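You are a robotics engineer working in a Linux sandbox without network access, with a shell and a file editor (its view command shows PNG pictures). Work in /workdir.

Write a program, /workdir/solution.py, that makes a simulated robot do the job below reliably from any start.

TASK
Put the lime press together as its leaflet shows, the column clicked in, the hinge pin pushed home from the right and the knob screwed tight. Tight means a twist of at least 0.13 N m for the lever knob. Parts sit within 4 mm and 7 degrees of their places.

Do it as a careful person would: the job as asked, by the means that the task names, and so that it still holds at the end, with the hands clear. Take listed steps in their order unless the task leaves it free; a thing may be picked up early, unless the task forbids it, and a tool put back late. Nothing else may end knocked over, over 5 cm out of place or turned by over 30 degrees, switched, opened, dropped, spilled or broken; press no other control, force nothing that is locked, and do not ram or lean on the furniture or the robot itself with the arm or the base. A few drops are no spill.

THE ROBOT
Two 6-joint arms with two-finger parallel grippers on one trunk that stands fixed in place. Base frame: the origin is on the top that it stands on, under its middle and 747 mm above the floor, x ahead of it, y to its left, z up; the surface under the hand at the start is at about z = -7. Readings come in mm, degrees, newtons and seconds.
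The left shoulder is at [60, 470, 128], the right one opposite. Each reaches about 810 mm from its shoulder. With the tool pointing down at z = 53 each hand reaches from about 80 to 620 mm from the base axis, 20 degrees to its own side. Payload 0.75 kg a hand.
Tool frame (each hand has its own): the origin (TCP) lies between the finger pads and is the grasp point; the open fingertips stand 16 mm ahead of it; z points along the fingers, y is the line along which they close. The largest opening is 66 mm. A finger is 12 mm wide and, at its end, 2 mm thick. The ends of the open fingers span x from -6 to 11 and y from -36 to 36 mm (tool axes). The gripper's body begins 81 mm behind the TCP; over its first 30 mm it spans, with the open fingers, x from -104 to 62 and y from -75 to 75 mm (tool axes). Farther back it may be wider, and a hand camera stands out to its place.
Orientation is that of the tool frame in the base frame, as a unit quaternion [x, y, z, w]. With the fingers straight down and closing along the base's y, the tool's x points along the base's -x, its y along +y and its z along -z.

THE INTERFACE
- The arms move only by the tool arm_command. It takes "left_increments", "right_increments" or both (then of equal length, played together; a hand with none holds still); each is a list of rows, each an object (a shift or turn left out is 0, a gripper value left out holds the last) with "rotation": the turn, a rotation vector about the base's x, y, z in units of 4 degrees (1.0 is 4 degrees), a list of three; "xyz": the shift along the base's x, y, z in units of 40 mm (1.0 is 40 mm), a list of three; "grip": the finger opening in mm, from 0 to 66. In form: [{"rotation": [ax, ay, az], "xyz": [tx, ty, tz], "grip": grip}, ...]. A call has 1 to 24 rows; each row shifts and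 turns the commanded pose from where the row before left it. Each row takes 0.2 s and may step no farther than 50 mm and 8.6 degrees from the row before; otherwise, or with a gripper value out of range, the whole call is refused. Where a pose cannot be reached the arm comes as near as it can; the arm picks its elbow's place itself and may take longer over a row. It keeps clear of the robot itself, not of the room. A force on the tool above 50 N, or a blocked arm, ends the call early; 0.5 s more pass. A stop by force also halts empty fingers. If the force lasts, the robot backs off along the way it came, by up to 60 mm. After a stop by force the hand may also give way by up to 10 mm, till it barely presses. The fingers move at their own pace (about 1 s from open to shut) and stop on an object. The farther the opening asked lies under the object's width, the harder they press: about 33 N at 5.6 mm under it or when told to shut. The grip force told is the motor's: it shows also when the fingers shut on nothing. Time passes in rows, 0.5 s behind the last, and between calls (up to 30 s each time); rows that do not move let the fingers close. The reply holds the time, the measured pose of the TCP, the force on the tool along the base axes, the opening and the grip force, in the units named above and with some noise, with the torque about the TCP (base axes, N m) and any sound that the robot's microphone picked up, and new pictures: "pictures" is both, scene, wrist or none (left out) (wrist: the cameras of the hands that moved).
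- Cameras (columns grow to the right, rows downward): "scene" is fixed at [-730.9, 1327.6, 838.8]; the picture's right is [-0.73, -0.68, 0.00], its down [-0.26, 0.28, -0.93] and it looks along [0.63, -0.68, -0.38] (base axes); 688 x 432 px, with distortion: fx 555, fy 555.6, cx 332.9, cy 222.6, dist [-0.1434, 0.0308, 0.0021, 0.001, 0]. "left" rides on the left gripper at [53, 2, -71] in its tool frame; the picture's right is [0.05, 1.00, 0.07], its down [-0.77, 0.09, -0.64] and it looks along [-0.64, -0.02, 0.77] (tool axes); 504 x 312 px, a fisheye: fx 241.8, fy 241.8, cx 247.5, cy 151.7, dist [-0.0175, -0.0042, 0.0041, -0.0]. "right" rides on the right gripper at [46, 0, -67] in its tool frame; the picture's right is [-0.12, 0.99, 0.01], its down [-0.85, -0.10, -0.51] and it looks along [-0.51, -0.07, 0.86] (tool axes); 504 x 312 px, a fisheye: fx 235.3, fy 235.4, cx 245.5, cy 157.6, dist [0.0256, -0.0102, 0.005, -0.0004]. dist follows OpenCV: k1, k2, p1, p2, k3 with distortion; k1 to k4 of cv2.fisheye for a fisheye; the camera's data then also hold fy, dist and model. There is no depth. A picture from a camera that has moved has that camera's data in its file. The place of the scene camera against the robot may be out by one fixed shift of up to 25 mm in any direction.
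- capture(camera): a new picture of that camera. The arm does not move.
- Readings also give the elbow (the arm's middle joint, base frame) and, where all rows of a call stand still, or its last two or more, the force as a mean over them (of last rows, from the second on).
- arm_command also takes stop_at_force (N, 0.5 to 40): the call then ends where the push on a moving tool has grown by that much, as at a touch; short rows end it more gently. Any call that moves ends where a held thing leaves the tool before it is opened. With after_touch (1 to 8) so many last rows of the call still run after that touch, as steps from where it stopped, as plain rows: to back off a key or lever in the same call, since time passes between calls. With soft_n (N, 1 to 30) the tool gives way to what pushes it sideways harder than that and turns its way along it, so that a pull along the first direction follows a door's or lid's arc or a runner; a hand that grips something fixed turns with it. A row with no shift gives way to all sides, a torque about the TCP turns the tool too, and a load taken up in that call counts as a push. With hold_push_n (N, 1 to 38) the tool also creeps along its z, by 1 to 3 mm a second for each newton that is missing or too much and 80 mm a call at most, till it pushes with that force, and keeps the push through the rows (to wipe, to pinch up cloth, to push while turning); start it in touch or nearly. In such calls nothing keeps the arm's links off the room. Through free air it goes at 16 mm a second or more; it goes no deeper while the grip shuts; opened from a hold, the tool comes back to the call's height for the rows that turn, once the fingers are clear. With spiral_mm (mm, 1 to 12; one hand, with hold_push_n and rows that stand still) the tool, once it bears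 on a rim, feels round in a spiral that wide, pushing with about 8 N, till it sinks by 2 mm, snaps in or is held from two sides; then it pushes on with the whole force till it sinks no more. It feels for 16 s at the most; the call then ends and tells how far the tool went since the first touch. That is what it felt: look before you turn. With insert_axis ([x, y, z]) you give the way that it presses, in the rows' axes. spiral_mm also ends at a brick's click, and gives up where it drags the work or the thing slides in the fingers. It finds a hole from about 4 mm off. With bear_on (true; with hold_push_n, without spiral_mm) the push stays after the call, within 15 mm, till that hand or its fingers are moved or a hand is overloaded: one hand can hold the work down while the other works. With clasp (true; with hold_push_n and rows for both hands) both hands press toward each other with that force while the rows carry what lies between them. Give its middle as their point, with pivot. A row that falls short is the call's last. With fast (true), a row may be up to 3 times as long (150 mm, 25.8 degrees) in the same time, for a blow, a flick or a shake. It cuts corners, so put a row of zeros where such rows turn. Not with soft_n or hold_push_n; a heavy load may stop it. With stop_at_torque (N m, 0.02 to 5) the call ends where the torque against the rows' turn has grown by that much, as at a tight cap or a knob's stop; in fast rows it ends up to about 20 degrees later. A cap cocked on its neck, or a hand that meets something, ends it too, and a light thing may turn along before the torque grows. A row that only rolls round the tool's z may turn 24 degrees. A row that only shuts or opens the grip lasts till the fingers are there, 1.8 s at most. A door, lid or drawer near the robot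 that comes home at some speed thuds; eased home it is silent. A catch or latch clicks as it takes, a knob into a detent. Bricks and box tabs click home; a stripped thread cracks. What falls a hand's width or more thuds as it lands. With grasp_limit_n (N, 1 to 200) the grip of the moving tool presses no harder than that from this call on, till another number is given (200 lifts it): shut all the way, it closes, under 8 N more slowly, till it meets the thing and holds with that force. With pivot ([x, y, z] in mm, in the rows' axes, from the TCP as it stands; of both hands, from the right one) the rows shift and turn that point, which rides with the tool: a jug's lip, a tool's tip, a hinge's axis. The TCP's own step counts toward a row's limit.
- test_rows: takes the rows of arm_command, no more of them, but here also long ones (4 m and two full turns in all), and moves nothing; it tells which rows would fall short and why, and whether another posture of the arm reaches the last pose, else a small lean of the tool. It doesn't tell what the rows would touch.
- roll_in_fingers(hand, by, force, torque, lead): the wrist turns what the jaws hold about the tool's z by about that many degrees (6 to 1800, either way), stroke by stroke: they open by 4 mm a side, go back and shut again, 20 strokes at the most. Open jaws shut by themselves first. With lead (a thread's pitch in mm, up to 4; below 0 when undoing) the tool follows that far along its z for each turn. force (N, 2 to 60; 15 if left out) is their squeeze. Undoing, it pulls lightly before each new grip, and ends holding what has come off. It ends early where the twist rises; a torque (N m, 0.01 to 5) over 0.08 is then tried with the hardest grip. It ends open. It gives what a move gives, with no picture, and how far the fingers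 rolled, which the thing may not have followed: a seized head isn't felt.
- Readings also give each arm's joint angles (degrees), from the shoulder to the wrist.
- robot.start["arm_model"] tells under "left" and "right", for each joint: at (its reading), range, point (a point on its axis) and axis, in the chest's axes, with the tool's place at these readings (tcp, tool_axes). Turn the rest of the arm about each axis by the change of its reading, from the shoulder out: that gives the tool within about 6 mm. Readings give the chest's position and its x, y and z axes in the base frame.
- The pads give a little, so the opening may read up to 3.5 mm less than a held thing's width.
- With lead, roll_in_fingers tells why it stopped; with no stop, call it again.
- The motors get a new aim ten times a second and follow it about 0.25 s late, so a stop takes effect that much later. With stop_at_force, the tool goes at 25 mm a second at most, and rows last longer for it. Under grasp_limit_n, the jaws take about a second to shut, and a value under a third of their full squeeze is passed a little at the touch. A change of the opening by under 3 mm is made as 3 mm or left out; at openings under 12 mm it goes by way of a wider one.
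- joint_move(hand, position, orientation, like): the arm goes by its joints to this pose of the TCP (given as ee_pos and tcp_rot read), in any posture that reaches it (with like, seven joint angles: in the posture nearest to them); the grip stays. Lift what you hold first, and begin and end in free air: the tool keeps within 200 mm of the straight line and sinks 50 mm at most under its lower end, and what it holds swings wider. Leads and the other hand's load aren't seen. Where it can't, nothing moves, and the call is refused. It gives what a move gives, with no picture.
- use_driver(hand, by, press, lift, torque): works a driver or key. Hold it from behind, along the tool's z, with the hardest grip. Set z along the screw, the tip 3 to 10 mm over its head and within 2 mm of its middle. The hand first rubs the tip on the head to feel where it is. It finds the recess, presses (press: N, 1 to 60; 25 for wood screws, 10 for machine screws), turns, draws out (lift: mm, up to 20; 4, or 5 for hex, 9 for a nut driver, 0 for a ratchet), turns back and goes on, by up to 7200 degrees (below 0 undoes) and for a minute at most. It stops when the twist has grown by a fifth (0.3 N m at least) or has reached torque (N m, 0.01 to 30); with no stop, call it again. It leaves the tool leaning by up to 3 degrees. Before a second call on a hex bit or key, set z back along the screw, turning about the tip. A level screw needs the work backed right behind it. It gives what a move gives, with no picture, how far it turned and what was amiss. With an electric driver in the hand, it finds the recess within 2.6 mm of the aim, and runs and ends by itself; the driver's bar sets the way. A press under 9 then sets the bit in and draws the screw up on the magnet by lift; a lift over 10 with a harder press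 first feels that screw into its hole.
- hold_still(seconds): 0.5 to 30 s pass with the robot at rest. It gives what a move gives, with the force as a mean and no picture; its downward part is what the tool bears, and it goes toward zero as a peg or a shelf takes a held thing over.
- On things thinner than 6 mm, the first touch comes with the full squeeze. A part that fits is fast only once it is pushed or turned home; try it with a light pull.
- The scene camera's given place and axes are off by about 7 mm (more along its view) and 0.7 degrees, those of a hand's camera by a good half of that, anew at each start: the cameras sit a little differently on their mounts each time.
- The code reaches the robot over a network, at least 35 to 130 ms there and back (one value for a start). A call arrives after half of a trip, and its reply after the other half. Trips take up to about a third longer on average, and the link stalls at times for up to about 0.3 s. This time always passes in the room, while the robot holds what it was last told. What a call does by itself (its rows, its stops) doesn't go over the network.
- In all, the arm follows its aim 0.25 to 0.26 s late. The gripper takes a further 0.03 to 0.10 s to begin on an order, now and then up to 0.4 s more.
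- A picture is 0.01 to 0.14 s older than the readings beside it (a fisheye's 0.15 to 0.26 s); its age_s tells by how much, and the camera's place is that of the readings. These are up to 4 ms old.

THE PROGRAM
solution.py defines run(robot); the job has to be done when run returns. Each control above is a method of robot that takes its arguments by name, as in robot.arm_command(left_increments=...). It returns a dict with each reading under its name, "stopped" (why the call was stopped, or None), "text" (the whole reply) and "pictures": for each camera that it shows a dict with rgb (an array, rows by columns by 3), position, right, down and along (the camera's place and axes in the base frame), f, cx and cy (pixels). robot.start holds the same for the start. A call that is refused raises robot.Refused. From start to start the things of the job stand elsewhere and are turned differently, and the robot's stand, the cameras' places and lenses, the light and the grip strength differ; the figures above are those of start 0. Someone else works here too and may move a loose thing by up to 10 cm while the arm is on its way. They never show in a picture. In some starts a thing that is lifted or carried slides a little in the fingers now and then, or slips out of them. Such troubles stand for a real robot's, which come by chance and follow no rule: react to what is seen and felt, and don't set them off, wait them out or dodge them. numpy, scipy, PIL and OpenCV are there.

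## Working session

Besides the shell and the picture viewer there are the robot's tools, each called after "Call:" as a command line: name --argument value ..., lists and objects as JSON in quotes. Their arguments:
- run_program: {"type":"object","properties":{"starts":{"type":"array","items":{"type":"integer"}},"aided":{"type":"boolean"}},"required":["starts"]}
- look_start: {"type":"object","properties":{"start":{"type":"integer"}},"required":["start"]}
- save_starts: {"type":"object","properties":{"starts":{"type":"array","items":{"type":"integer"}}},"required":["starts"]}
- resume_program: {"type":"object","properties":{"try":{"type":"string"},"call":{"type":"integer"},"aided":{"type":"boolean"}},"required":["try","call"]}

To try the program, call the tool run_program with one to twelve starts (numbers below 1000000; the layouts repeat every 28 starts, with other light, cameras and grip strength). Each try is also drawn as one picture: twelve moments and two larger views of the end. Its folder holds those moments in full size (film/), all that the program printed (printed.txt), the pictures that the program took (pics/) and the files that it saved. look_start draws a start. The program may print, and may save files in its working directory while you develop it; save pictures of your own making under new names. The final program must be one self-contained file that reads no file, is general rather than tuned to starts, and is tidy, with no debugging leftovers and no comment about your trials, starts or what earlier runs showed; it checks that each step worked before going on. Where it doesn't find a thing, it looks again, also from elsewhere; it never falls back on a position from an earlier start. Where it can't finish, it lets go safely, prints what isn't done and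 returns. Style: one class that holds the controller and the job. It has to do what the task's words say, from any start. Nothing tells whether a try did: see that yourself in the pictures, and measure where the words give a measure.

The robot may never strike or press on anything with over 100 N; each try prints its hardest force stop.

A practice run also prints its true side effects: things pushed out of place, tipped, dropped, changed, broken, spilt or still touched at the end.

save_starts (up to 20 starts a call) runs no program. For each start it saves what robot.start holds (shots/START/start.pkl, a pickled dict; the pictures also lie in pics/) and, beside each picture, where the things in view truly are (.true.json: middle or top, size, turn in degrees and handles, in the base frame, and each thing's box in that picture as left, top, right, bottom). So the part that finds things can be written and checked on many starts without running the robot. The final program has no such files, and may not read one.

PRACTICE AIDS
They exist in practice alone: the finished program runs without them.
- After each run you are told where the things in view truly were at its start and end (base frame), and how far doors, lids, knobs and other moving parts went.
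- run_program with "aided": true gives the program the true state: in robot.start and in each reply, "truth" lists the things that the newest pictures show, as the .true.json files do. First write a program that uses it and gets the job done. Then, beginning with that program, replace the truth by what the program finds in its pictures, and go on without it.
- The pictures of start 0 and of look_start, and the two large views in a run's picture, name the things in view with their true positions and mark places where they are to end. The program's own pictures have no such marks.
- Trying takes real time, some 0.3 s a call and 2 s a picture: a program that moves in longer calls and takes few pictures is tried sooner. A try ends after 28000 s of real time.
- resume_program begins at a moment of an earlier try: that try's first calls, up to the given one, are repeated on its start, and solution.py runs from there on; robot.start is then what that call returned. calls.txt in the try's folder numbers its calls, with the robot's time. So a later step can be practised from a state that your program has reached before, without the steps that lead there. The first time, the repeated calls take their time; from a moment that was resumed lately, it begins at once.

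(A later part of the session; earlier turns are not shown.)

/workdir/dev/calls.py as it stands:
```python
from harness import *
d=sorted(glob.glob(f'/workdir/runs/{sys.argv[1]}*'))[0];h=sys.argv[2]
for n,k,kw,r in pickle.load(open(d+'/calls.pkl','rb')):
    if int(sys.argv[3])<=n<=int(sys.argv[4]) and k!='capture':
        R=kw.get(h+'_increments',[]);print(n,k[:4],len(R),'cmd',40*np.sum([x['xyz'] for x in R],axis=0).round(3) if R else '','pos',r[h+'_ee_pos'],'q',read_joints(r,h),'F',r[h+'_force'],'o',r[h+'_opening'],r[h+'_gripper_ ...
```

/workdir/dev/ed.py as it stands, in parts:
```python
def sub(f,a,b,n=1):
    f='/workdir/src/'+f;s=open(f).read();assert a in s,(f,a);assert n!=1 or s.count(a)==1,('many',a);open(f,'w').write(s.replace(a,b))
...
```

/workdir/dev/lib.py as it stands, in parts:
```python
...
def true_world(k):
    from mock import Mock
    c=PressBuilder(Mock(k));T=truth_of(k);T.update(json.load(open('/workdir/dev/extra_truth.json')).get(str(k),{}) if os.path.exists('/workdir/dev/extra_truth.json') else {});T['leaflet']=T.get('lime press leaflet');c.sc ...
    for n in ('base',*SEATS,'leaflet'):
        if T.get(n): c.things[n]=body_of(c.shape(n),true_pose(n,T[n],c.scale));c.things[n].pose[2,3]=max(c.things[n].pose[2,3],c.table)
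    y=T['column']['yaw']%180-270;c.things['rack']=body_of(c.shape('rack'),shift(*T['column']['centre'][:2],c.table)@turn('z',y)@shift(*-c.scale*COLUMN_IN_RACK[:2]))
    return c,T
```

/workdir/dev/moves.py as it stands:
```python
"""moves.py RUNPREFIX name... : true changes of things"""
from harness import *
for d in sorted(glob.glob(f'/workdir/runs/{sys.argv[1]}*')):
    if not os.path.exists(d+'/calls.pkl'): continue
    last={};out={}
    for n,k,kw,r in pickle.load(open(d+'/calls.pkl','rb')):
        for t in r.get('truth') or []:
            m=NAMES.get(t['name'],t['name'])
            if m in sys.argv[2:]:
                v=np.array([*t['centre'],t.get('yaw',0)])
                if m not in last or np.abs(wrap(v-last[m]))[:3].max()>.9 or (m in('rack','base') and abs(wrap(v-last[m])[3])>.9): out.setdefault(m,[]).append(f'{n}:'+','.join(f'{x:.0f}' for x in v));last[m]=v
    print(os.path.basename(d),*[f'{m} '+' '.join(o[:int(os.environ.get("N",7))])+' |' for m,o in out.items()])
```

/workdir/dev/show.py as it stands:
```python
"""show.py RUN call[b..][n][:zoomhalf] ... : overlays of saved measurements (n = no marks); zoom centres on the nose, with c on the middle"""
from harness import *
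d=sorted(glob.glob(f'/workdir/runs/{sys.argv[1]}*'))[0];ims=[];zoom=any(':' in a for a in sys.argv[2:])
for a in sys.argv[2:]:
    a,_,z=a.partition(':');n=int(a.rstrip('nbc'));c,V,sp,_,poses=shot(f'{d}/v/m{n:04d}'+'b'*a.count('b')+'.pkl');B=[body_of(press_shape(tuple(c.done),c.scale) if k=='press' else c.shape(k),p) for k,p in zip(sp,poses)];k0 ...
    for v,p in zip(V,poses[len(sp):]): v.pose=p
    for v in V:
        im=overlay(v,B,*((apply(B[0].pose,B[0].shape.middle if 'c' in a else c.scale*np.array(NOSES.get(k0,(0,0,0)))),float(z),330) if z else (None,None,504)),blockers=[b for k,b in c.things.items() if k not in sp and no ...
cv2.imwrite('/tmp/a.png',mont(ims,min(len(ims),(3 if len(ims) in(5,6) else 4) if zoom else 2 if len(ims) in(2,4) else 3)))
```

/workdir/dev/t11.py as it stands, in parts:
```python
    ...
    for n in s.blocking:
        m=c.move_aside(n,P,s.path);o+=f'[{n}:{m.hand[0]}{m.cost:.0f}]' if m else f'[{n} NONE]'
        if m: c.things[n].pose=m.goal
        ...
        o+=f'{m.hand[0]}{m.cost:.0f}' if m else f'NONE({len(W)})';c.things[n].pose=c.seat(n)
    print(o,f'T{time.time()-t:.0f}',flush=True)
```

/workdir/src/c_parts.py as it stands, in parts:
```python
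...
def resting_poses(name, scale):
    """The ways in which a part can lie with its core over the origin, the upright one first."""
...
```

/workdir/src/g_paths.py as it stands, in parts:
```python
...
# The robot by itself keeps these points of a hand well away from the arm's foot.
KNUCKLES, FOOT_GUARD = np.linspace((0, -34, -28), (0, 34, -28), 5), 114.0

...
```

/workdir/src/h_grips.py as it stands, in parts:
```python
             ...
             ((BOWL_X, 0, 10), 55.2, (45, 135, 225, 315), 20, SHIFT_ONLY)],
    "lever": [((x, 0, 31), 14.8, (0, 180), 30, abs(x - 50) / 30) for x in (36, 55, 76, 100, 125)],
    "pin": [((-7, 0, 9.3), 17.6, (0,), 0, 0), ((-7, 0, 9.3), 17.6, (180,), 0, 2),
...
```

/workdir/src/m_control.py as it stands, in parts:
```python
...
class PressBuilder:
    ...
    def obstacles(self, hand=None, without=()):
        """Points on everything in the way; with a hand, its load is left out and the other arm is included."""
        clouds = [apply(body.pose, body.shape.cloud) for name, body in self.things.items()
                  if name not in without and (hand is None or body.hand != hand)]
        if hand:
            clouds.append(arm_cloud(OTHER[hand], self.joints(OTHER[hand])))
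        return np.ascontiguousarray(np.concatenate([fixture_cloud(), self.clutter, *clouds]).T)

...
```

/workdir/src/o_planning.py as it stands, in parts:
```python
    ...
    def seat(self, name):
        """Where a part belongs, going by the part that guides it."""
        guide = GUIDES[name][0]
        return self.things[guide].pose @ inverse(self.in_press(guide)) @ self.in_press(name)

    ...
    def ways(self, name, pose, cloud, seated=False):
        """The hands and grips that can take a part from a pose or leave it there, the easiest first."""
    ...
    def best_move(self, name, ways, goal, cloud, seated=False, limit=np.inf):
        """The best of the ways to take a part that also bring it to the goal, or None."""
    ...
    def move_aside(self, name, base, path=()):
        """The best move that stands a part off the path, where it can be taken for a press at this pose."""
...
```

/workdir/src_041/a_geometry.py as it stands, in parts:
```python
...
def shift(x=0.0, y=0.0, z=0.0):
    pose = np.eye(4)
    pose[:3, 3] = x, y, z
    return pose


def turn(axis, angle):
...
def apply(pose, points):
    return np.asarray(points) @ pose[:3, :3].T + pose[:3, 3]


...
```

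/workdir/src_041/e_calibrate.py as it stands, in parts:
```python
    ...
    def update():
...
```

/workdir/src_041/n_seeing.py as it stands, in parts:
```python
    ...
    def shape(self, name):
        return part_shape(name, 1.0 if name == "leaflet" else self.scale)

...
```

```bash
cd /workdir/dev; PYTHONPATH=. python - <<'E'
from ed import *
sub('g_paths.py','''KNUCKLES, FOOT_GUARD = np.linspace((0, -34, -28), (0, 34, -28), 5), 114.0''','''KNUCKLES = np.r_[np.linspace((0, -34, -28), (0, 34, -28), 5), [(-95, -12, -112), (-95, 12, -112)]]
FOOT_GUARD = 114.0''')
sub('h_grips.py','''"lever": [((x, 0, 31), 14.8, (0, 180), 30, abs(x - 50) / 30) for x in (36, 55, 76, 100, 125)],''','''"lever": [*(((x, 0, 31), 14.8, (0, 180), 30, abs(x - 55) / 25) for x in (36, 55, 76, 100, 125)),
              ((75.75, 2, 11), 16.5, (270,), 55, 4), ((75.75, -2, 11), 16.5, (90,), 55, 4)],''')
E
cat > t32.py <<'E'
from lib import *
rng=np.random.default_rng(1)
c,T=true_world(7);P=shift(314,-8,c.table)@turn('z',-88);c.things['base'].pose=P
for n in SEATS:
    if n in sys.argv[1:] or len(sys.argv)==1:
      for R in resting_poses(n,c.scale)[1:]:
        o=f'{n} down {-R[2,:3].round(1)} h{apply(R,c.shape(n).middle)[2]:.0f}:';t=time.time()
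        for k in range(5):
            c.things[n].pose=shift(*[(450,-100),(200,-200),(400,-300),(180,0),(480,30)][k],c.table)@turn('z',rng.uniform(0,360))@R
            keep={m:c.things.pop(m) for m in list(SEATS)[list(SEATS).index(n)+1:]}
            cl=c.obstacles(without=[n]);W=c.ways(n,c.things[n].pose,cl);m=c.best_move(n,W,c.seat(n),cl,True)
            if m: o+=f' {m.cost:.0f}'
            else:
                a=c.move_aside(n,P);o+=f' ({a.cost:.0f})' if a else f' NO{len(W)}'
            c.things.update(keep)
        print(o,f'T{time.time()-t:.0f}',flush=True)
    c.things[n].pose=c.seat(n);c.done.append(n)
E
(timeout 550 python t32.py column cup holder funnel cone spring > /tmp/p1.txt 2>&1 & timeout 550 python t32.py head lever pin knob > /tmp/p2.txt 2>&1; wait); cat /tmp/p1.txt /tmp/p2.txt; grep -n "def sightings" -A32 ../src/n_seeing.py
```

```text
column down [-0.  1. -0.] h7: NO6 NO4 NO6 NO9 NO0 T23
column down [-1. -0. -0.] h10: NO15 2 NO28 NO28 (9) T18
cup down [ 0.1  1.  -0. ] h26: NO12 4 6 NO17 NO18 T9
cup down [ 0. -0.  1.] h25: NO14 NO15 NO10 NO20 NO16 T11
holder down [ 0.2 -0.   1. ] h8: NO23 NO38 NO28 NO20 NO13 T18
holder down [-0.2 -1.  -0. ] h28: NO3 (5) NO4 NO12 (5) T17
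holder down [-0.2  1.  -0. ] h28: NO7 3 NO10 5 NO0 T8
funnel down [ 0. -0.  1.] h19: NO0 NO0 NO0 NO0 NO0 T3
funnel down [ 0.7 -0.1 -0.7] h17: 4 2 5 4 3 T1
cone down [0.8 0.4 0.4] h17: NO2 NO4 NO4 NO3 NO1 T18
spring down [-1.  -0.3 -0. ] h16: 3 2 2 3 2 T1
head down [ 0. -0.  1.] h16: NO4 NO51 NO50 NO25 NO13 T19
head down [ 0.1 -0.8  0.7] h20: NO2 NO2 NO11 NO4 NO2 T18
head down [0.1 0.8 0.7] h20: NO0 NO5 NO2 NO4 NO0 T11
lever down [ 0. -1.  0.] h10: NO10 NO14 NO12 NO10 NO2 T17
lever down [0. 1. 0.] h10: NO4 NO10 NO12 NO15 NO5 T17
lever down [-0. -0.  1.] h21: NO62 NO91 NO93 NO150 NO33 T19
pin down [-1. -0. -0.] h23: (11) (11) (11) NO96 (11) T227
knob down [0.1 0.1 1. ] h15: NO12 NO13 NO10 NO20 NO10 T8
knob down [ 0.8  0.6 -0.1] h16: (7) (7) (7) NO24 NO8 T7
knob down [ 0.4 -0.5  0.7] h17: NO9 NO23 NO17 NO15 NO11 T8
54:    def sightings(self, name, views, area=WORK_AREA, tipped=False):
55-        """Where in the area a part may stand upright, or lie in any other way."""
56-        shape, rests, found = self.shape(name), resting_poses(name, self.scale), []
57-        bare = blanked(views, [body for other, body in self.things.items() if other == "leaflet"])
58-        for rest in rests[1:] if tipped else rests[:1]:
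59-            step = 8 if name == "base" else 5 if tipped and name not in TONES else 4
60-            places, levels = self.free_places(name, area, step)
61-            if name in TONES:
62-                core = at_height(places, levels + apply(rest, shape.core)[2])
63-                likely = tone_share(views, core, TONES[name]) > (0.55 if TONES[name] == GREEN else 0.4)
64-                places, levels = places[likely], levels[likely]
65-            if name == "column" and not tipped:
66-                levels[:] = self.table + self.scale * RACK_TOP
67-            if name == "funnel" and not tipped and "rack" in self.things:
68-                seat = apply(self.things["rack"].pose, self.scale * FUNNEL_IN_RACK)
69-                places, levels = np.r_[places, flat(seat)], np.r_[levels, seat[2]]
70-            upright = abs(rest[2, 2]) > 0.98
71-            yaws = ([0] if upright and name in ROUND else [0, 45, 90, 135] if upright and name == "column"
72-                    else np.arange(0, 360, 4 if shape.radius > 60 else 10 if name == "pin" else 20))
73-            if len(places):
74-                found += search(bare, shape, rest, TONES.get(name, BRIGHT), places, levels, yaws, step)
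75-        return self.rated(name, views, sorted(found, key=lambda item: -item[0])[:10])
76-
77-    def keep(self, name, bodies):
78-        if bodies and bodies[0].support > CLEAR:
79-            self.things[name] = bodies[0]
80-
81-    def calibrate_on(self, views):
82-        """Finds the arms' errors, the table's height and the size of the press, and with them its green parts."""
83-        fingers = [finger_sight([view for view in views if view.hand == hand]) for hand in HANDS]
84-        errors = calibrate(np.zeros(24), [], [], fingers, blurs=(12, 8, 4, 2, 1))[0]
85-        links = link_views([prepare(view, errors) for view in views])
86-        self.errors = calibrate(errors, views, links, fingers, blurs=(20, 8, 3, 1.2, 0.7))[0]
```

```bash
cd /workdir; sed -n 80,125p src/g_paths.py; sed -n 1,18p src/d_fit.py; sed -n '/^def fit(/,$p' src/d_fit.py; sed -n 1,53p src/n_seeing.py
```

```text
def find_route(hand, start, goal, room, margin):
    """Postures that lead from start to goal with the margin kept, or as much of it as the two ends allow."""
    ends = [(end, room(end) - 2) for end in (start, goal)]

    def free(a, b):
        stations = np.linspace(a, b, int(3 + joint_distance(a, b) / 20))
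        return all(room(q) >= min(margin, *(least + margin * joint_distance(q, end) / 150 for end, least in ends))
                   for q in (*stations[2::4], *stations[::4], *stations[1::2]))

    nodes = [start, goal] + [raised(hand, end, height) for end in (start, goal) for height in (40, 100, 170, 250)]
    nodes += [np.r_[end[0], shoulder, 85, end[3:]] for end in (start, goal) for shoulder in (-10, -32)]
    dice, tested = np.random.default_rng(0), {}
    for scatter in (0.4, 0.4, 1, 0.4, 1, 1.5, 0.7, 0):
        cost = joint_distance(np.array(nodes)[:, None], np.array(nodes)) + 30
        while True:
            for (i, j), passable in tested.items():
                cost[i, j] = cost[j, i] = cost[i, j] * passable
            behind, path = dijkstra(cost, indices=1, return_predecessors=True)[1], [0]
            if behind[0] < 0:
                break
            while path[-1] != 1:
                i, j = path[-1], behind[path[-1]]
                if (i, j) not in tested:
                    tested[i, j] = free(nodes[i], nodes[j])
                if not tested[i, j]:
                    break
                path.append(j)
            else:
                return [nodes[k] for k in path]
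        extra = [node + scatter * dice.normal(0, (14, 10, 10, 15, 15, 40)) for node in nodes[:14] + 4 * nodes[:2]]
        nodes += [q for q in extra if steerable(q) and room(q) > margin]
    return None


def paced(hand, postures, pace):
    """The path through the postures, cut into rows of at most that many mm; it starts and ends gently."""
    path = []
    for a, b in zip(postures, postures[1:]):
        tools = [forward(hand, q) for q in np.linspace(a, b, 9)]
        steps = np.array([step_between(one, two) for one, two in zip(tools, tools[1:])])
        count = int(1 + 8.3 * max(norm(steps[:, :3]).max() / pace, norm(steps[:, 3:]).max() / min(8.4, pace / 3)))
        path += list(np.linspace(a, b, count + 1)[1:])
    if len(path) > 2 and pace > 15:
        path = [0.6 * postures[0] + 0.4 * path[0], *path[:-1],
                *(path[-1] + rest * (path[-2] - path[-1]) for rest in (0.4, 0.1, 0))]

# ---------------------------------------------------------------- fitting shapes to pictures

# How far the true edge of a part may lie from that of its shape.
SHAPE_SLOP = 0.25


def channels(rgb):
    """The smoothed picture with its greenness as a fourth channel."""
    image = cv2.GaussianBlur(rgb.astype(np.float32), (0, 0), 0.7)
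    return np.dstack([image, 150 * (image[..., 1] - image[..., 0]) / (image[..., 1] + image[..., 0] + 30)])


def body_of(shape, pose, spread=None, about=None, hand=None):
    """A shape at a pose.  With a spread (three shifts and turns in the frame about) a fit may move it."""
    about = shift(*apply(pose, shape.middle)) if about is None else about
    return Record(shape=shape, pose=pose, spread=spread, about=about, hand=hand, support=0.0, seen=0.0)

def fit(views, bodies, blockers=(), blurs=(4, 2, 1), leader=None):
    """Moves the bodies that have a spread onto the edges in the views, and rates how well all are borne out.

    Each view may be a little off, except against what its own hand holds.  With a leader, things are placed
    as that hand sees them.
    """
    wobble = {hand: np.repeat((0.4, 0.08), 3) * (1 if leader is None else 0.1 if hand == leader else 3)
              for hand in HANDS}
    views = [Record(**{**vars(view), "about": view.pose, "spread": wobble[view.hand]}) for view in views]
    free = [body for body in bodies if body.spread is not None] + views
    starts = [item.pose for item in free]
    slot = {id(item): slice(6 * k, 6 * k + 6) for k, item in enumerate(free)}
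    prior = np.concatenate([item.spread for item in free]) ** -2.0
    state, found, normal = np.zeros(len(prior)), [], np.diag(prior)
    for blur in blurs:
        found = gather_edges(views, bodies, blockers, 2 + 2.5 * blur)
        for softness in blur * np.array([1, 1, 0.85, 0.7, 0.6]):
            normal, drive = np.diag(prior), -prior * state
            for edges in found:
                world, slope, miss, sure = pull_of(edges, softness)
                rows = np.zeros((len(world), len(state)))
                if edges.body.spread is not None:
                    rows[:, slot[id(edges.body)]] = twist_rows(world, slope, edges.body.about)
                if edges.body.hand != edges.view.hand:
                    rows[:, slot[id(edges.view)]] = -twist_rows(world, slope, edges.view.about)
                weighted = rows.T * (edges.weight * sure / ((0.7 + 0.3 * softness) ** 2 + edges.slop ** 2))
                normal, drive = normal + weighted @ rows, drive + weighted @ miss
            state += np.linalg.solve(normal, drive)
            for item, start in zip(free, starts):
                item.pose = item.about @ from_six(state[slot[id(item)]]) @ inverse(item.about) @ start
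    doubt = np.sqrt(np.diag(np.linalg.inv(normal)))
    for body in bodies:
        own = [edges for edges in found if edges.body is body]
        body.seen = sum(edges.weight.sum() for edges in own)
        body.support = sum(edges.weight @ pull_of(edges, 0.6)[3] for edges in own) / (body.seen + 3)
        if body.spread is not None:
            body.change, body.doubt = state[slot[id(body)]], doubt[slot[id(body)]]
    return views

    # ------------------------------------------------------------ finding things

    def look(self, hand):
        """A view from the hand's camera, taken with the arm at rest."""
        self.wait(0.5)
        picture = self.robot.capture(camera=hand)["pictures"][hand]
        return prepare(Record(hand=hand, joints=read_joints(self.reply, hand), opening=self.opening(hand),
                              mount=self.mount[hand], lens=lens_of(picture), rgb=picture["rgb"]), self.errors)

    def survey(self, swing=0.0):
        """Views of the whole table; with a swing of the arms they are taken from other places."""
        views = []
        for hand in HANDS:
            self.travel(hand, PARKED[hand], OPEN)
        for hand in HANDS:
            for posture in [*(np.array(SURVEY[hand]) + swing * np.eye(6)[0]), PARKED[hand]]:
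                if arm_room(hand, posture, OPEN, self.obstacles(hand), self.table) > 20:
                    self.travel(hand, posture)
                    views.append(self.look(hand))
        return views

    def shape(self, name):
        return part_shape(name, 1.0 if name == "leaflet" else self.scale)

    def on_table(self, pose):
        return shift(*pose[:2, 3], self.table) @ turn("z", heading(pose[:2, 0]))

    def free_places(self, name, area, step):
        """Places in the area that no other thing takes up, with the levels that a part would lie on there."""
        places = lattice(*area, step).ravel()
        spots = [at_height(places, self.table)]
        for other, height in (("rack", RACK_TOP), ("base", PLATE_TOP)):
            if other in self.things and other != name:
                spots.append(at_height(places[under(self.things[other], places, 4)], self.table + self.scale * height))
        spots, taken = np.concatenate(spots), KDTree(np.r_[self.clutter[:0 if name == "pin" else None], fixture_cloud()])
        spots = spots[taken.query(spots + 12 * UP, distance_upper_bound=16)[0] > 15]
        for other, body in self.things.items():
            for corners in body.shape.cells.corners if other != name else ():
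                local = apply(inverse(body.pose), spots + 6 * UP)
                spots = spots[((local < corners.min(axis=0)) | (local > corners.max(axis=0))).any(axis=1)]
        return flat(spots), spots[:, 2]

    def rated(self, name, views, found):
        """Bodies fitted to the poses that a search found, the likeliest first."""
        others, bodies = [body for other, body in self.things.items() if other != name], []
        lean = 7 if name in ("pin", "lever", "funnel") else 1
        for score, pose in found:
            body = body_of(self.shape(name), pose, np.array([5, 5, 1.5 + lean / 2, lean, lean, 6]))
            fit(views, [body], others, (2, 1) if name in SEATS else (6, 3, 1.5))
            body.merit = body.support + min(score, 0.7)
            bodies.append(body)
        return sorted(bodies, key=lambda body: -body.merit)
```

```bash
cd /workdir/runs && for p in lever head; do for f in 0{41,45,59}*/log.txt; do awk -v f=${f%/log.txt} -v p="# grasp $p" '$0~p{w=1;g=$5" "$6" "$7$8" "$9" "$10} w==1&&/ grip /{w=2;next} w>=2&&w<4{s[w]=$0;w++} w==4{print substr(f,2,2) substr(f,10),g,"|",s[2],"|",s[3];w=0}' $f; done | sed 's/  */ /g;s/ [0-9]* m[0-9] [a-z]* / /g;s/\[ /[/g;s/0\././g' | grep -E "^59|^4" | (if [ $p = head ]; then grep ^59; else cat; fi) | cut -c1-120; done
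```

```text
4129 left c3.3 [54. . 4. | s.66/178 [-.2 -. .1 -.1 -.3 .3] | == lever_taken_629 call 629 t 788.8 cpu 85
4137 right c2.2 [103.. 43. . | s.74/93 [-. .7 -.4 -.3 .4 -.2] | == lever_taken_631 call 631 t 773.3 cpu 95
4139 right c.8 [58. -. 41. | s.70/90 [1. -.1 .9 .4 -1.2 .3] | == lever_taken_662 call 662 t 866.9 cpu 110
4140 right c2.6 [97. -. 39. | s.65/146 [.1 -. -.9 . . -.2] | == lever_taken_875 call 875 t 1048.3 cpu 95
4142 right c1.9 [82. -. 42. | s.71/106 [-.7 -1.6 .5 .5 -.6 -. ] | == lever_taken_1111 call 1111 t 1421.9 cpu 105
4530 left c1.3 [52. . 41. | s.67/211 [-.3 .1 .3 .1 .5 -.1] | == lever_taken_735 call 735 t 939.3 cpu 121
4531 left c2.0 [81. -. 4. | s.67/97 [.6 -1.1 .1 .1 -.5 -.2] | == lever_taken_665 call 665 t 878.9 cpu 107
4532 left c1.0 [6. -. 42. | s.72/107 [-.5 -1.4 .4 . -.4 .4] | s.69/91 [1.2 -.1 1.9 -. -4.3 -.5]
4532 left c.8 [52. . 41. | s.64/177 [-.7 .3 .5 -.2 -.1 . ] | == lever_taken_747 call 747 t 924.8 cpu 134
4533 right c1.1 [53. -. 39. | s.70/155 [-.2 .5 -.1 .3 .6 -.2] | == lever_taken_619 call 619 t 812.3 cpu 99
4534 left c1.2 [73. . 41. | s.74/78 [-.5 -1. .2 .2 -.4 -.1] | == lever_taken_671 call 671 t 856.2 cpu 86
4535 right c1.5 [82. -. 41. | s.71/100 [. -.1 -. -.3 .1 .2] | == lever_taken_678 call 678 t 899.8 cpu 92
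4542 right c1.9 [82. -. 42. | s.70/105 [-.6 .3 .8 -.1 -.5 -.1] | == lever_taken_658 call 658 t 792.0 cpu 83
5928 left c4.5 [31. . 41. | s.65/140 [3.3 1.7 .9 -.1 -8.8 -.1] | == lever_taken_749 call 749 t 1042.8 cpu 131
5928 right c.4 [6. -. 42. | 815 STOPPED stopped in row 3 (right hand): the held thing left the tool; the commanded pose 
5930 left c1.3 [52. . 41. | s.65/218 [-.8 -1.2 1.5 .1 1. -.3] | == lever_taken_833 call 833 t 1029.0 cpu 103
5931 left c1.9 [81. -. 4. | s.67/102 [-.9 -.3 1.5 .1 -.3 .1] | == lever_taken_734 call 734 t 985.8 cpu 117
5933 right c4.3 [72. -. 39. | s.65/169 [-1.7 -1.1 .9 .3 .3 -.4] | == lever_taken_688 call 688 t 944.7 cpu 117
5934 left c2.6 [73. . 41. | s.74/76 [-.5 -.7 -.1 .2 .2 -.2] | == lever_taken_657 call 657 t 829.2 cpu 96
5935 right c1.5 [82. -. 41. | s.70/101 [.3 -.4 -.5 -.2 -.2 .3] | == lever_taken_675 call 675 t 857.1 cpu 95
5936 left c.8 [32. . 4. | 693 !! Trying again, as the fingers have missed the lever. | == stock_693 call 693 t 881.0 cpu
5936 left c1.3 [7. . 4. | s.69/150 [-.8 -.1 .6 -. -.8 .3] | == lever_taken_740 call 740 t 953.2 cpu 105
5938 left c1.0 [54. -. 39. | s.69/92 [.1 .1 -.1 .1 -.9 -.1] | == lever_taken_682 call 682 t 894.6 cpu 108
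5941 left c2.6 [47. . 38. | s.51/249 [2.7 .7 2.2 .4 3.3 -.1] | == lever_taken_718 call 718 t 902.9 cpu 107
5943 left c.5 [49. . 39. | s.67/156 [-.4 .3 .5 . . .2] | == lever_taken_640 call 640 t 824.4 cpu 101
5928 right c.1 [48. -. 37. | s.70/171 [.2 . -.3 .1 . . ] | == head_taken_668 call 668 t 95.5 cpu 128
5930 right c.5 [47. -. 37. | s.67/176 [-. -.6 -.5 .2 .4 -.1] | == head_taken_753 call 753 t 941.3 cpu 99
5931 right c.6 [44. . 36. | s.69/163 [.1 -.2 -.3 .2 -.5 .5] | == head_taken_654 call 654 t 892.0 cpu 113
5933 right c.3 [41. . 35. | s.67/198 [-.3 -1.6 .1 .1 . .8] | == head_taken_613 call 613 t 853.0 cpu 113
5934 right c2.0 [48. -. 36. | s.63/140 [-.4 .3 .2 -.3 -.1 .3] | == head_taken_557 call 557 t 717.7 cpu 93
5935 right c.1 [47. -. 37. | s.68/161 [-.2 .7 -.3 -.1 .2 -.1] | == head_taken_573 call 573 t 745.0 cpu 91
5936 right c.7 [46. -. 35. | s.64/147 [.2 -.4 -. -.2 .2 -. ] | == head_taken_590 call 590 t 761.8 cpu 94
5938 right c.5 [42. . 34. | s.67/159 [-.2 .8 -.1 -. -.3 -.3] | == head_taken_571 call 571 t 757.1 cpu 103
5941 right c.5 [43. . 35. | s.67/171 [.5 .4 -.6 -.1 -.2 .1] | == head_taken_642 call 642 t 818.8 cpu 104
5943 right c9.2 [72. 2. 19. | s.68/288 [-.4 . .3 -. -.1 .4] | s.69/288 [. -. . . .2 -.1]
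5943 right c.4 [43. -. 35. | s.67/174 [-.2 -.4 -.6 .1 .6 -.1] | == head_taken_562 call 562 t 733.8 cpu 98
```

```bash
cd /workdir/dev; ./lg 059_start36 679 740; N=14 python moves.py 059_start36 lever; N=5 python moves.py 059_start33 cone;  python calls.py 059_start36 left 684 691 | sed 's/  */ /g'; python show.py 059_start36 $(ls ../runs/059_start36/v | grep -E "^m068" | head -1 | sed 's/m0//;s/.pkl//')
```

```text
679 m2 press s0.57/390 [0 .8 -.6 0 0 .4]
679 m1 head s0.61/267 [-.2 -.3 .3 .4 0 -1.1]
679 ## fitted head 679
679 # grasp lever left c0.8 [32 0 40 0 150 0]
683 m2 lever s0.52/177 [-2.2 -.6 .2 1 -1.4 0]
688 adv .8 n4 [-.2 -1.1 -1.2] r0.3 F [-2 4 1]
689 grip 21.7 33.3
693 !! Trying again, as the fingers have missed the lever.
703 m2 press s0.54/1027 [-.4 -1.7 -1.1 0 0 -1]
727 m1 lever s0.69/401 [.1 0 .7 -.8 -.2 -.1]
727 # grasp lever left c1.3 [70 0 40 0 150 0]
730 m1 lever s0.67/128 [-.2 0 .3 -.1 .6 .2]
736 adv .1 n5 [.3 .2 .1] r0.2 F [-8 10 0]
737 grip 14.2 32.9
740 m1 lever s0.69/150 [-.8 -.1 .6 0 -.8 .3]
059_start36 lever 5:535,51,15,101 700:541,51,16,97 740:541,52,44,97 743:312,-28,242,8 752:307,-23,227,7 787:306,-23,194,7 839:306,-24,194,7 915:307,-24,194,7 1050:307,-23,194,8 1099:307,-24,194,8 1116:305,-23,194,7 1133:305,-24,194,6 1150:304,-24,194,5 1167:303,-24,194,4 |
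059_start33 cone 5:149,-342,12,21 405:210,-361,12,21 453:207,-363,52,20 457:319,-154,137,-83 466:318,-151,121,-83 |
684 arm_ 3 cmd [0. 0. 0.] pos [477.0, 44.7, 69.2] q [-54.93 45.03 56.23 31.35 69. -70.42] F [-3.0, 4.8, 1.1] o 23.4 0.1 
685 arm_ 2 cmd [ 3.92 -6. -10.84] pos [481.9, 38.4, 58.9] q [-55.47 46.91 55.52 33.92 67.42 -72.1 ] F [-2.0, 2.8, 0.8] o 23.4 0.0 
686 arm_ 2 cmd [ 6.56 4.44 -10.72] pos [486.3, 40.5, 49.1] q [-55.01 47.95 55.48 34.17 66.6 -72.65] F [-2.2, 3.4, 1.2] o 23.4 0.1 
687 arm_ 2 cmd [ 6.04 2. -10.24] pos [491.2, 40.5, 41.1] q [-54.65 49.31 54.47 34.35 66.27 -72.23] F [-5.7, 6.2, 3.0] o 23.4 0.3 
688 arm_ 1 cmd [ 4.64 2.52 -8.04] pos [497.8, 44.5, 31.4] q [-53.9 50.33 54.46 34.64 65.29 -72.24] F [-2.0, 4.1, 1.3] o 23.4 0.1 
689 arm_ 3 cmd [0. 0. 0.] pos [497.9, 44.6, 31.3] q [-53.89 50.33 54.47 34.61 65.26 -72.2 ] F [-4.0, 4.3, 2.9] o 21.7 33.3 
690 arm_ 1 cmd [-1.52 -0.2 5.68] pos [497.8, 44.6, 31.3] q [-53.89 50.33 54.47 34.61 65.29 -72.13] F [-1.8, 3.1, 1.7] o 21.7 32.9 
691 arm_ 3 cmd [0. 0. 0.] pos [496.9, 45.1, 30.5] q [-53.86 50.32 54.52 34.28 65.42 -71.94] F [1.0, -2.7, 0.4] o 29.6 0.1 
```

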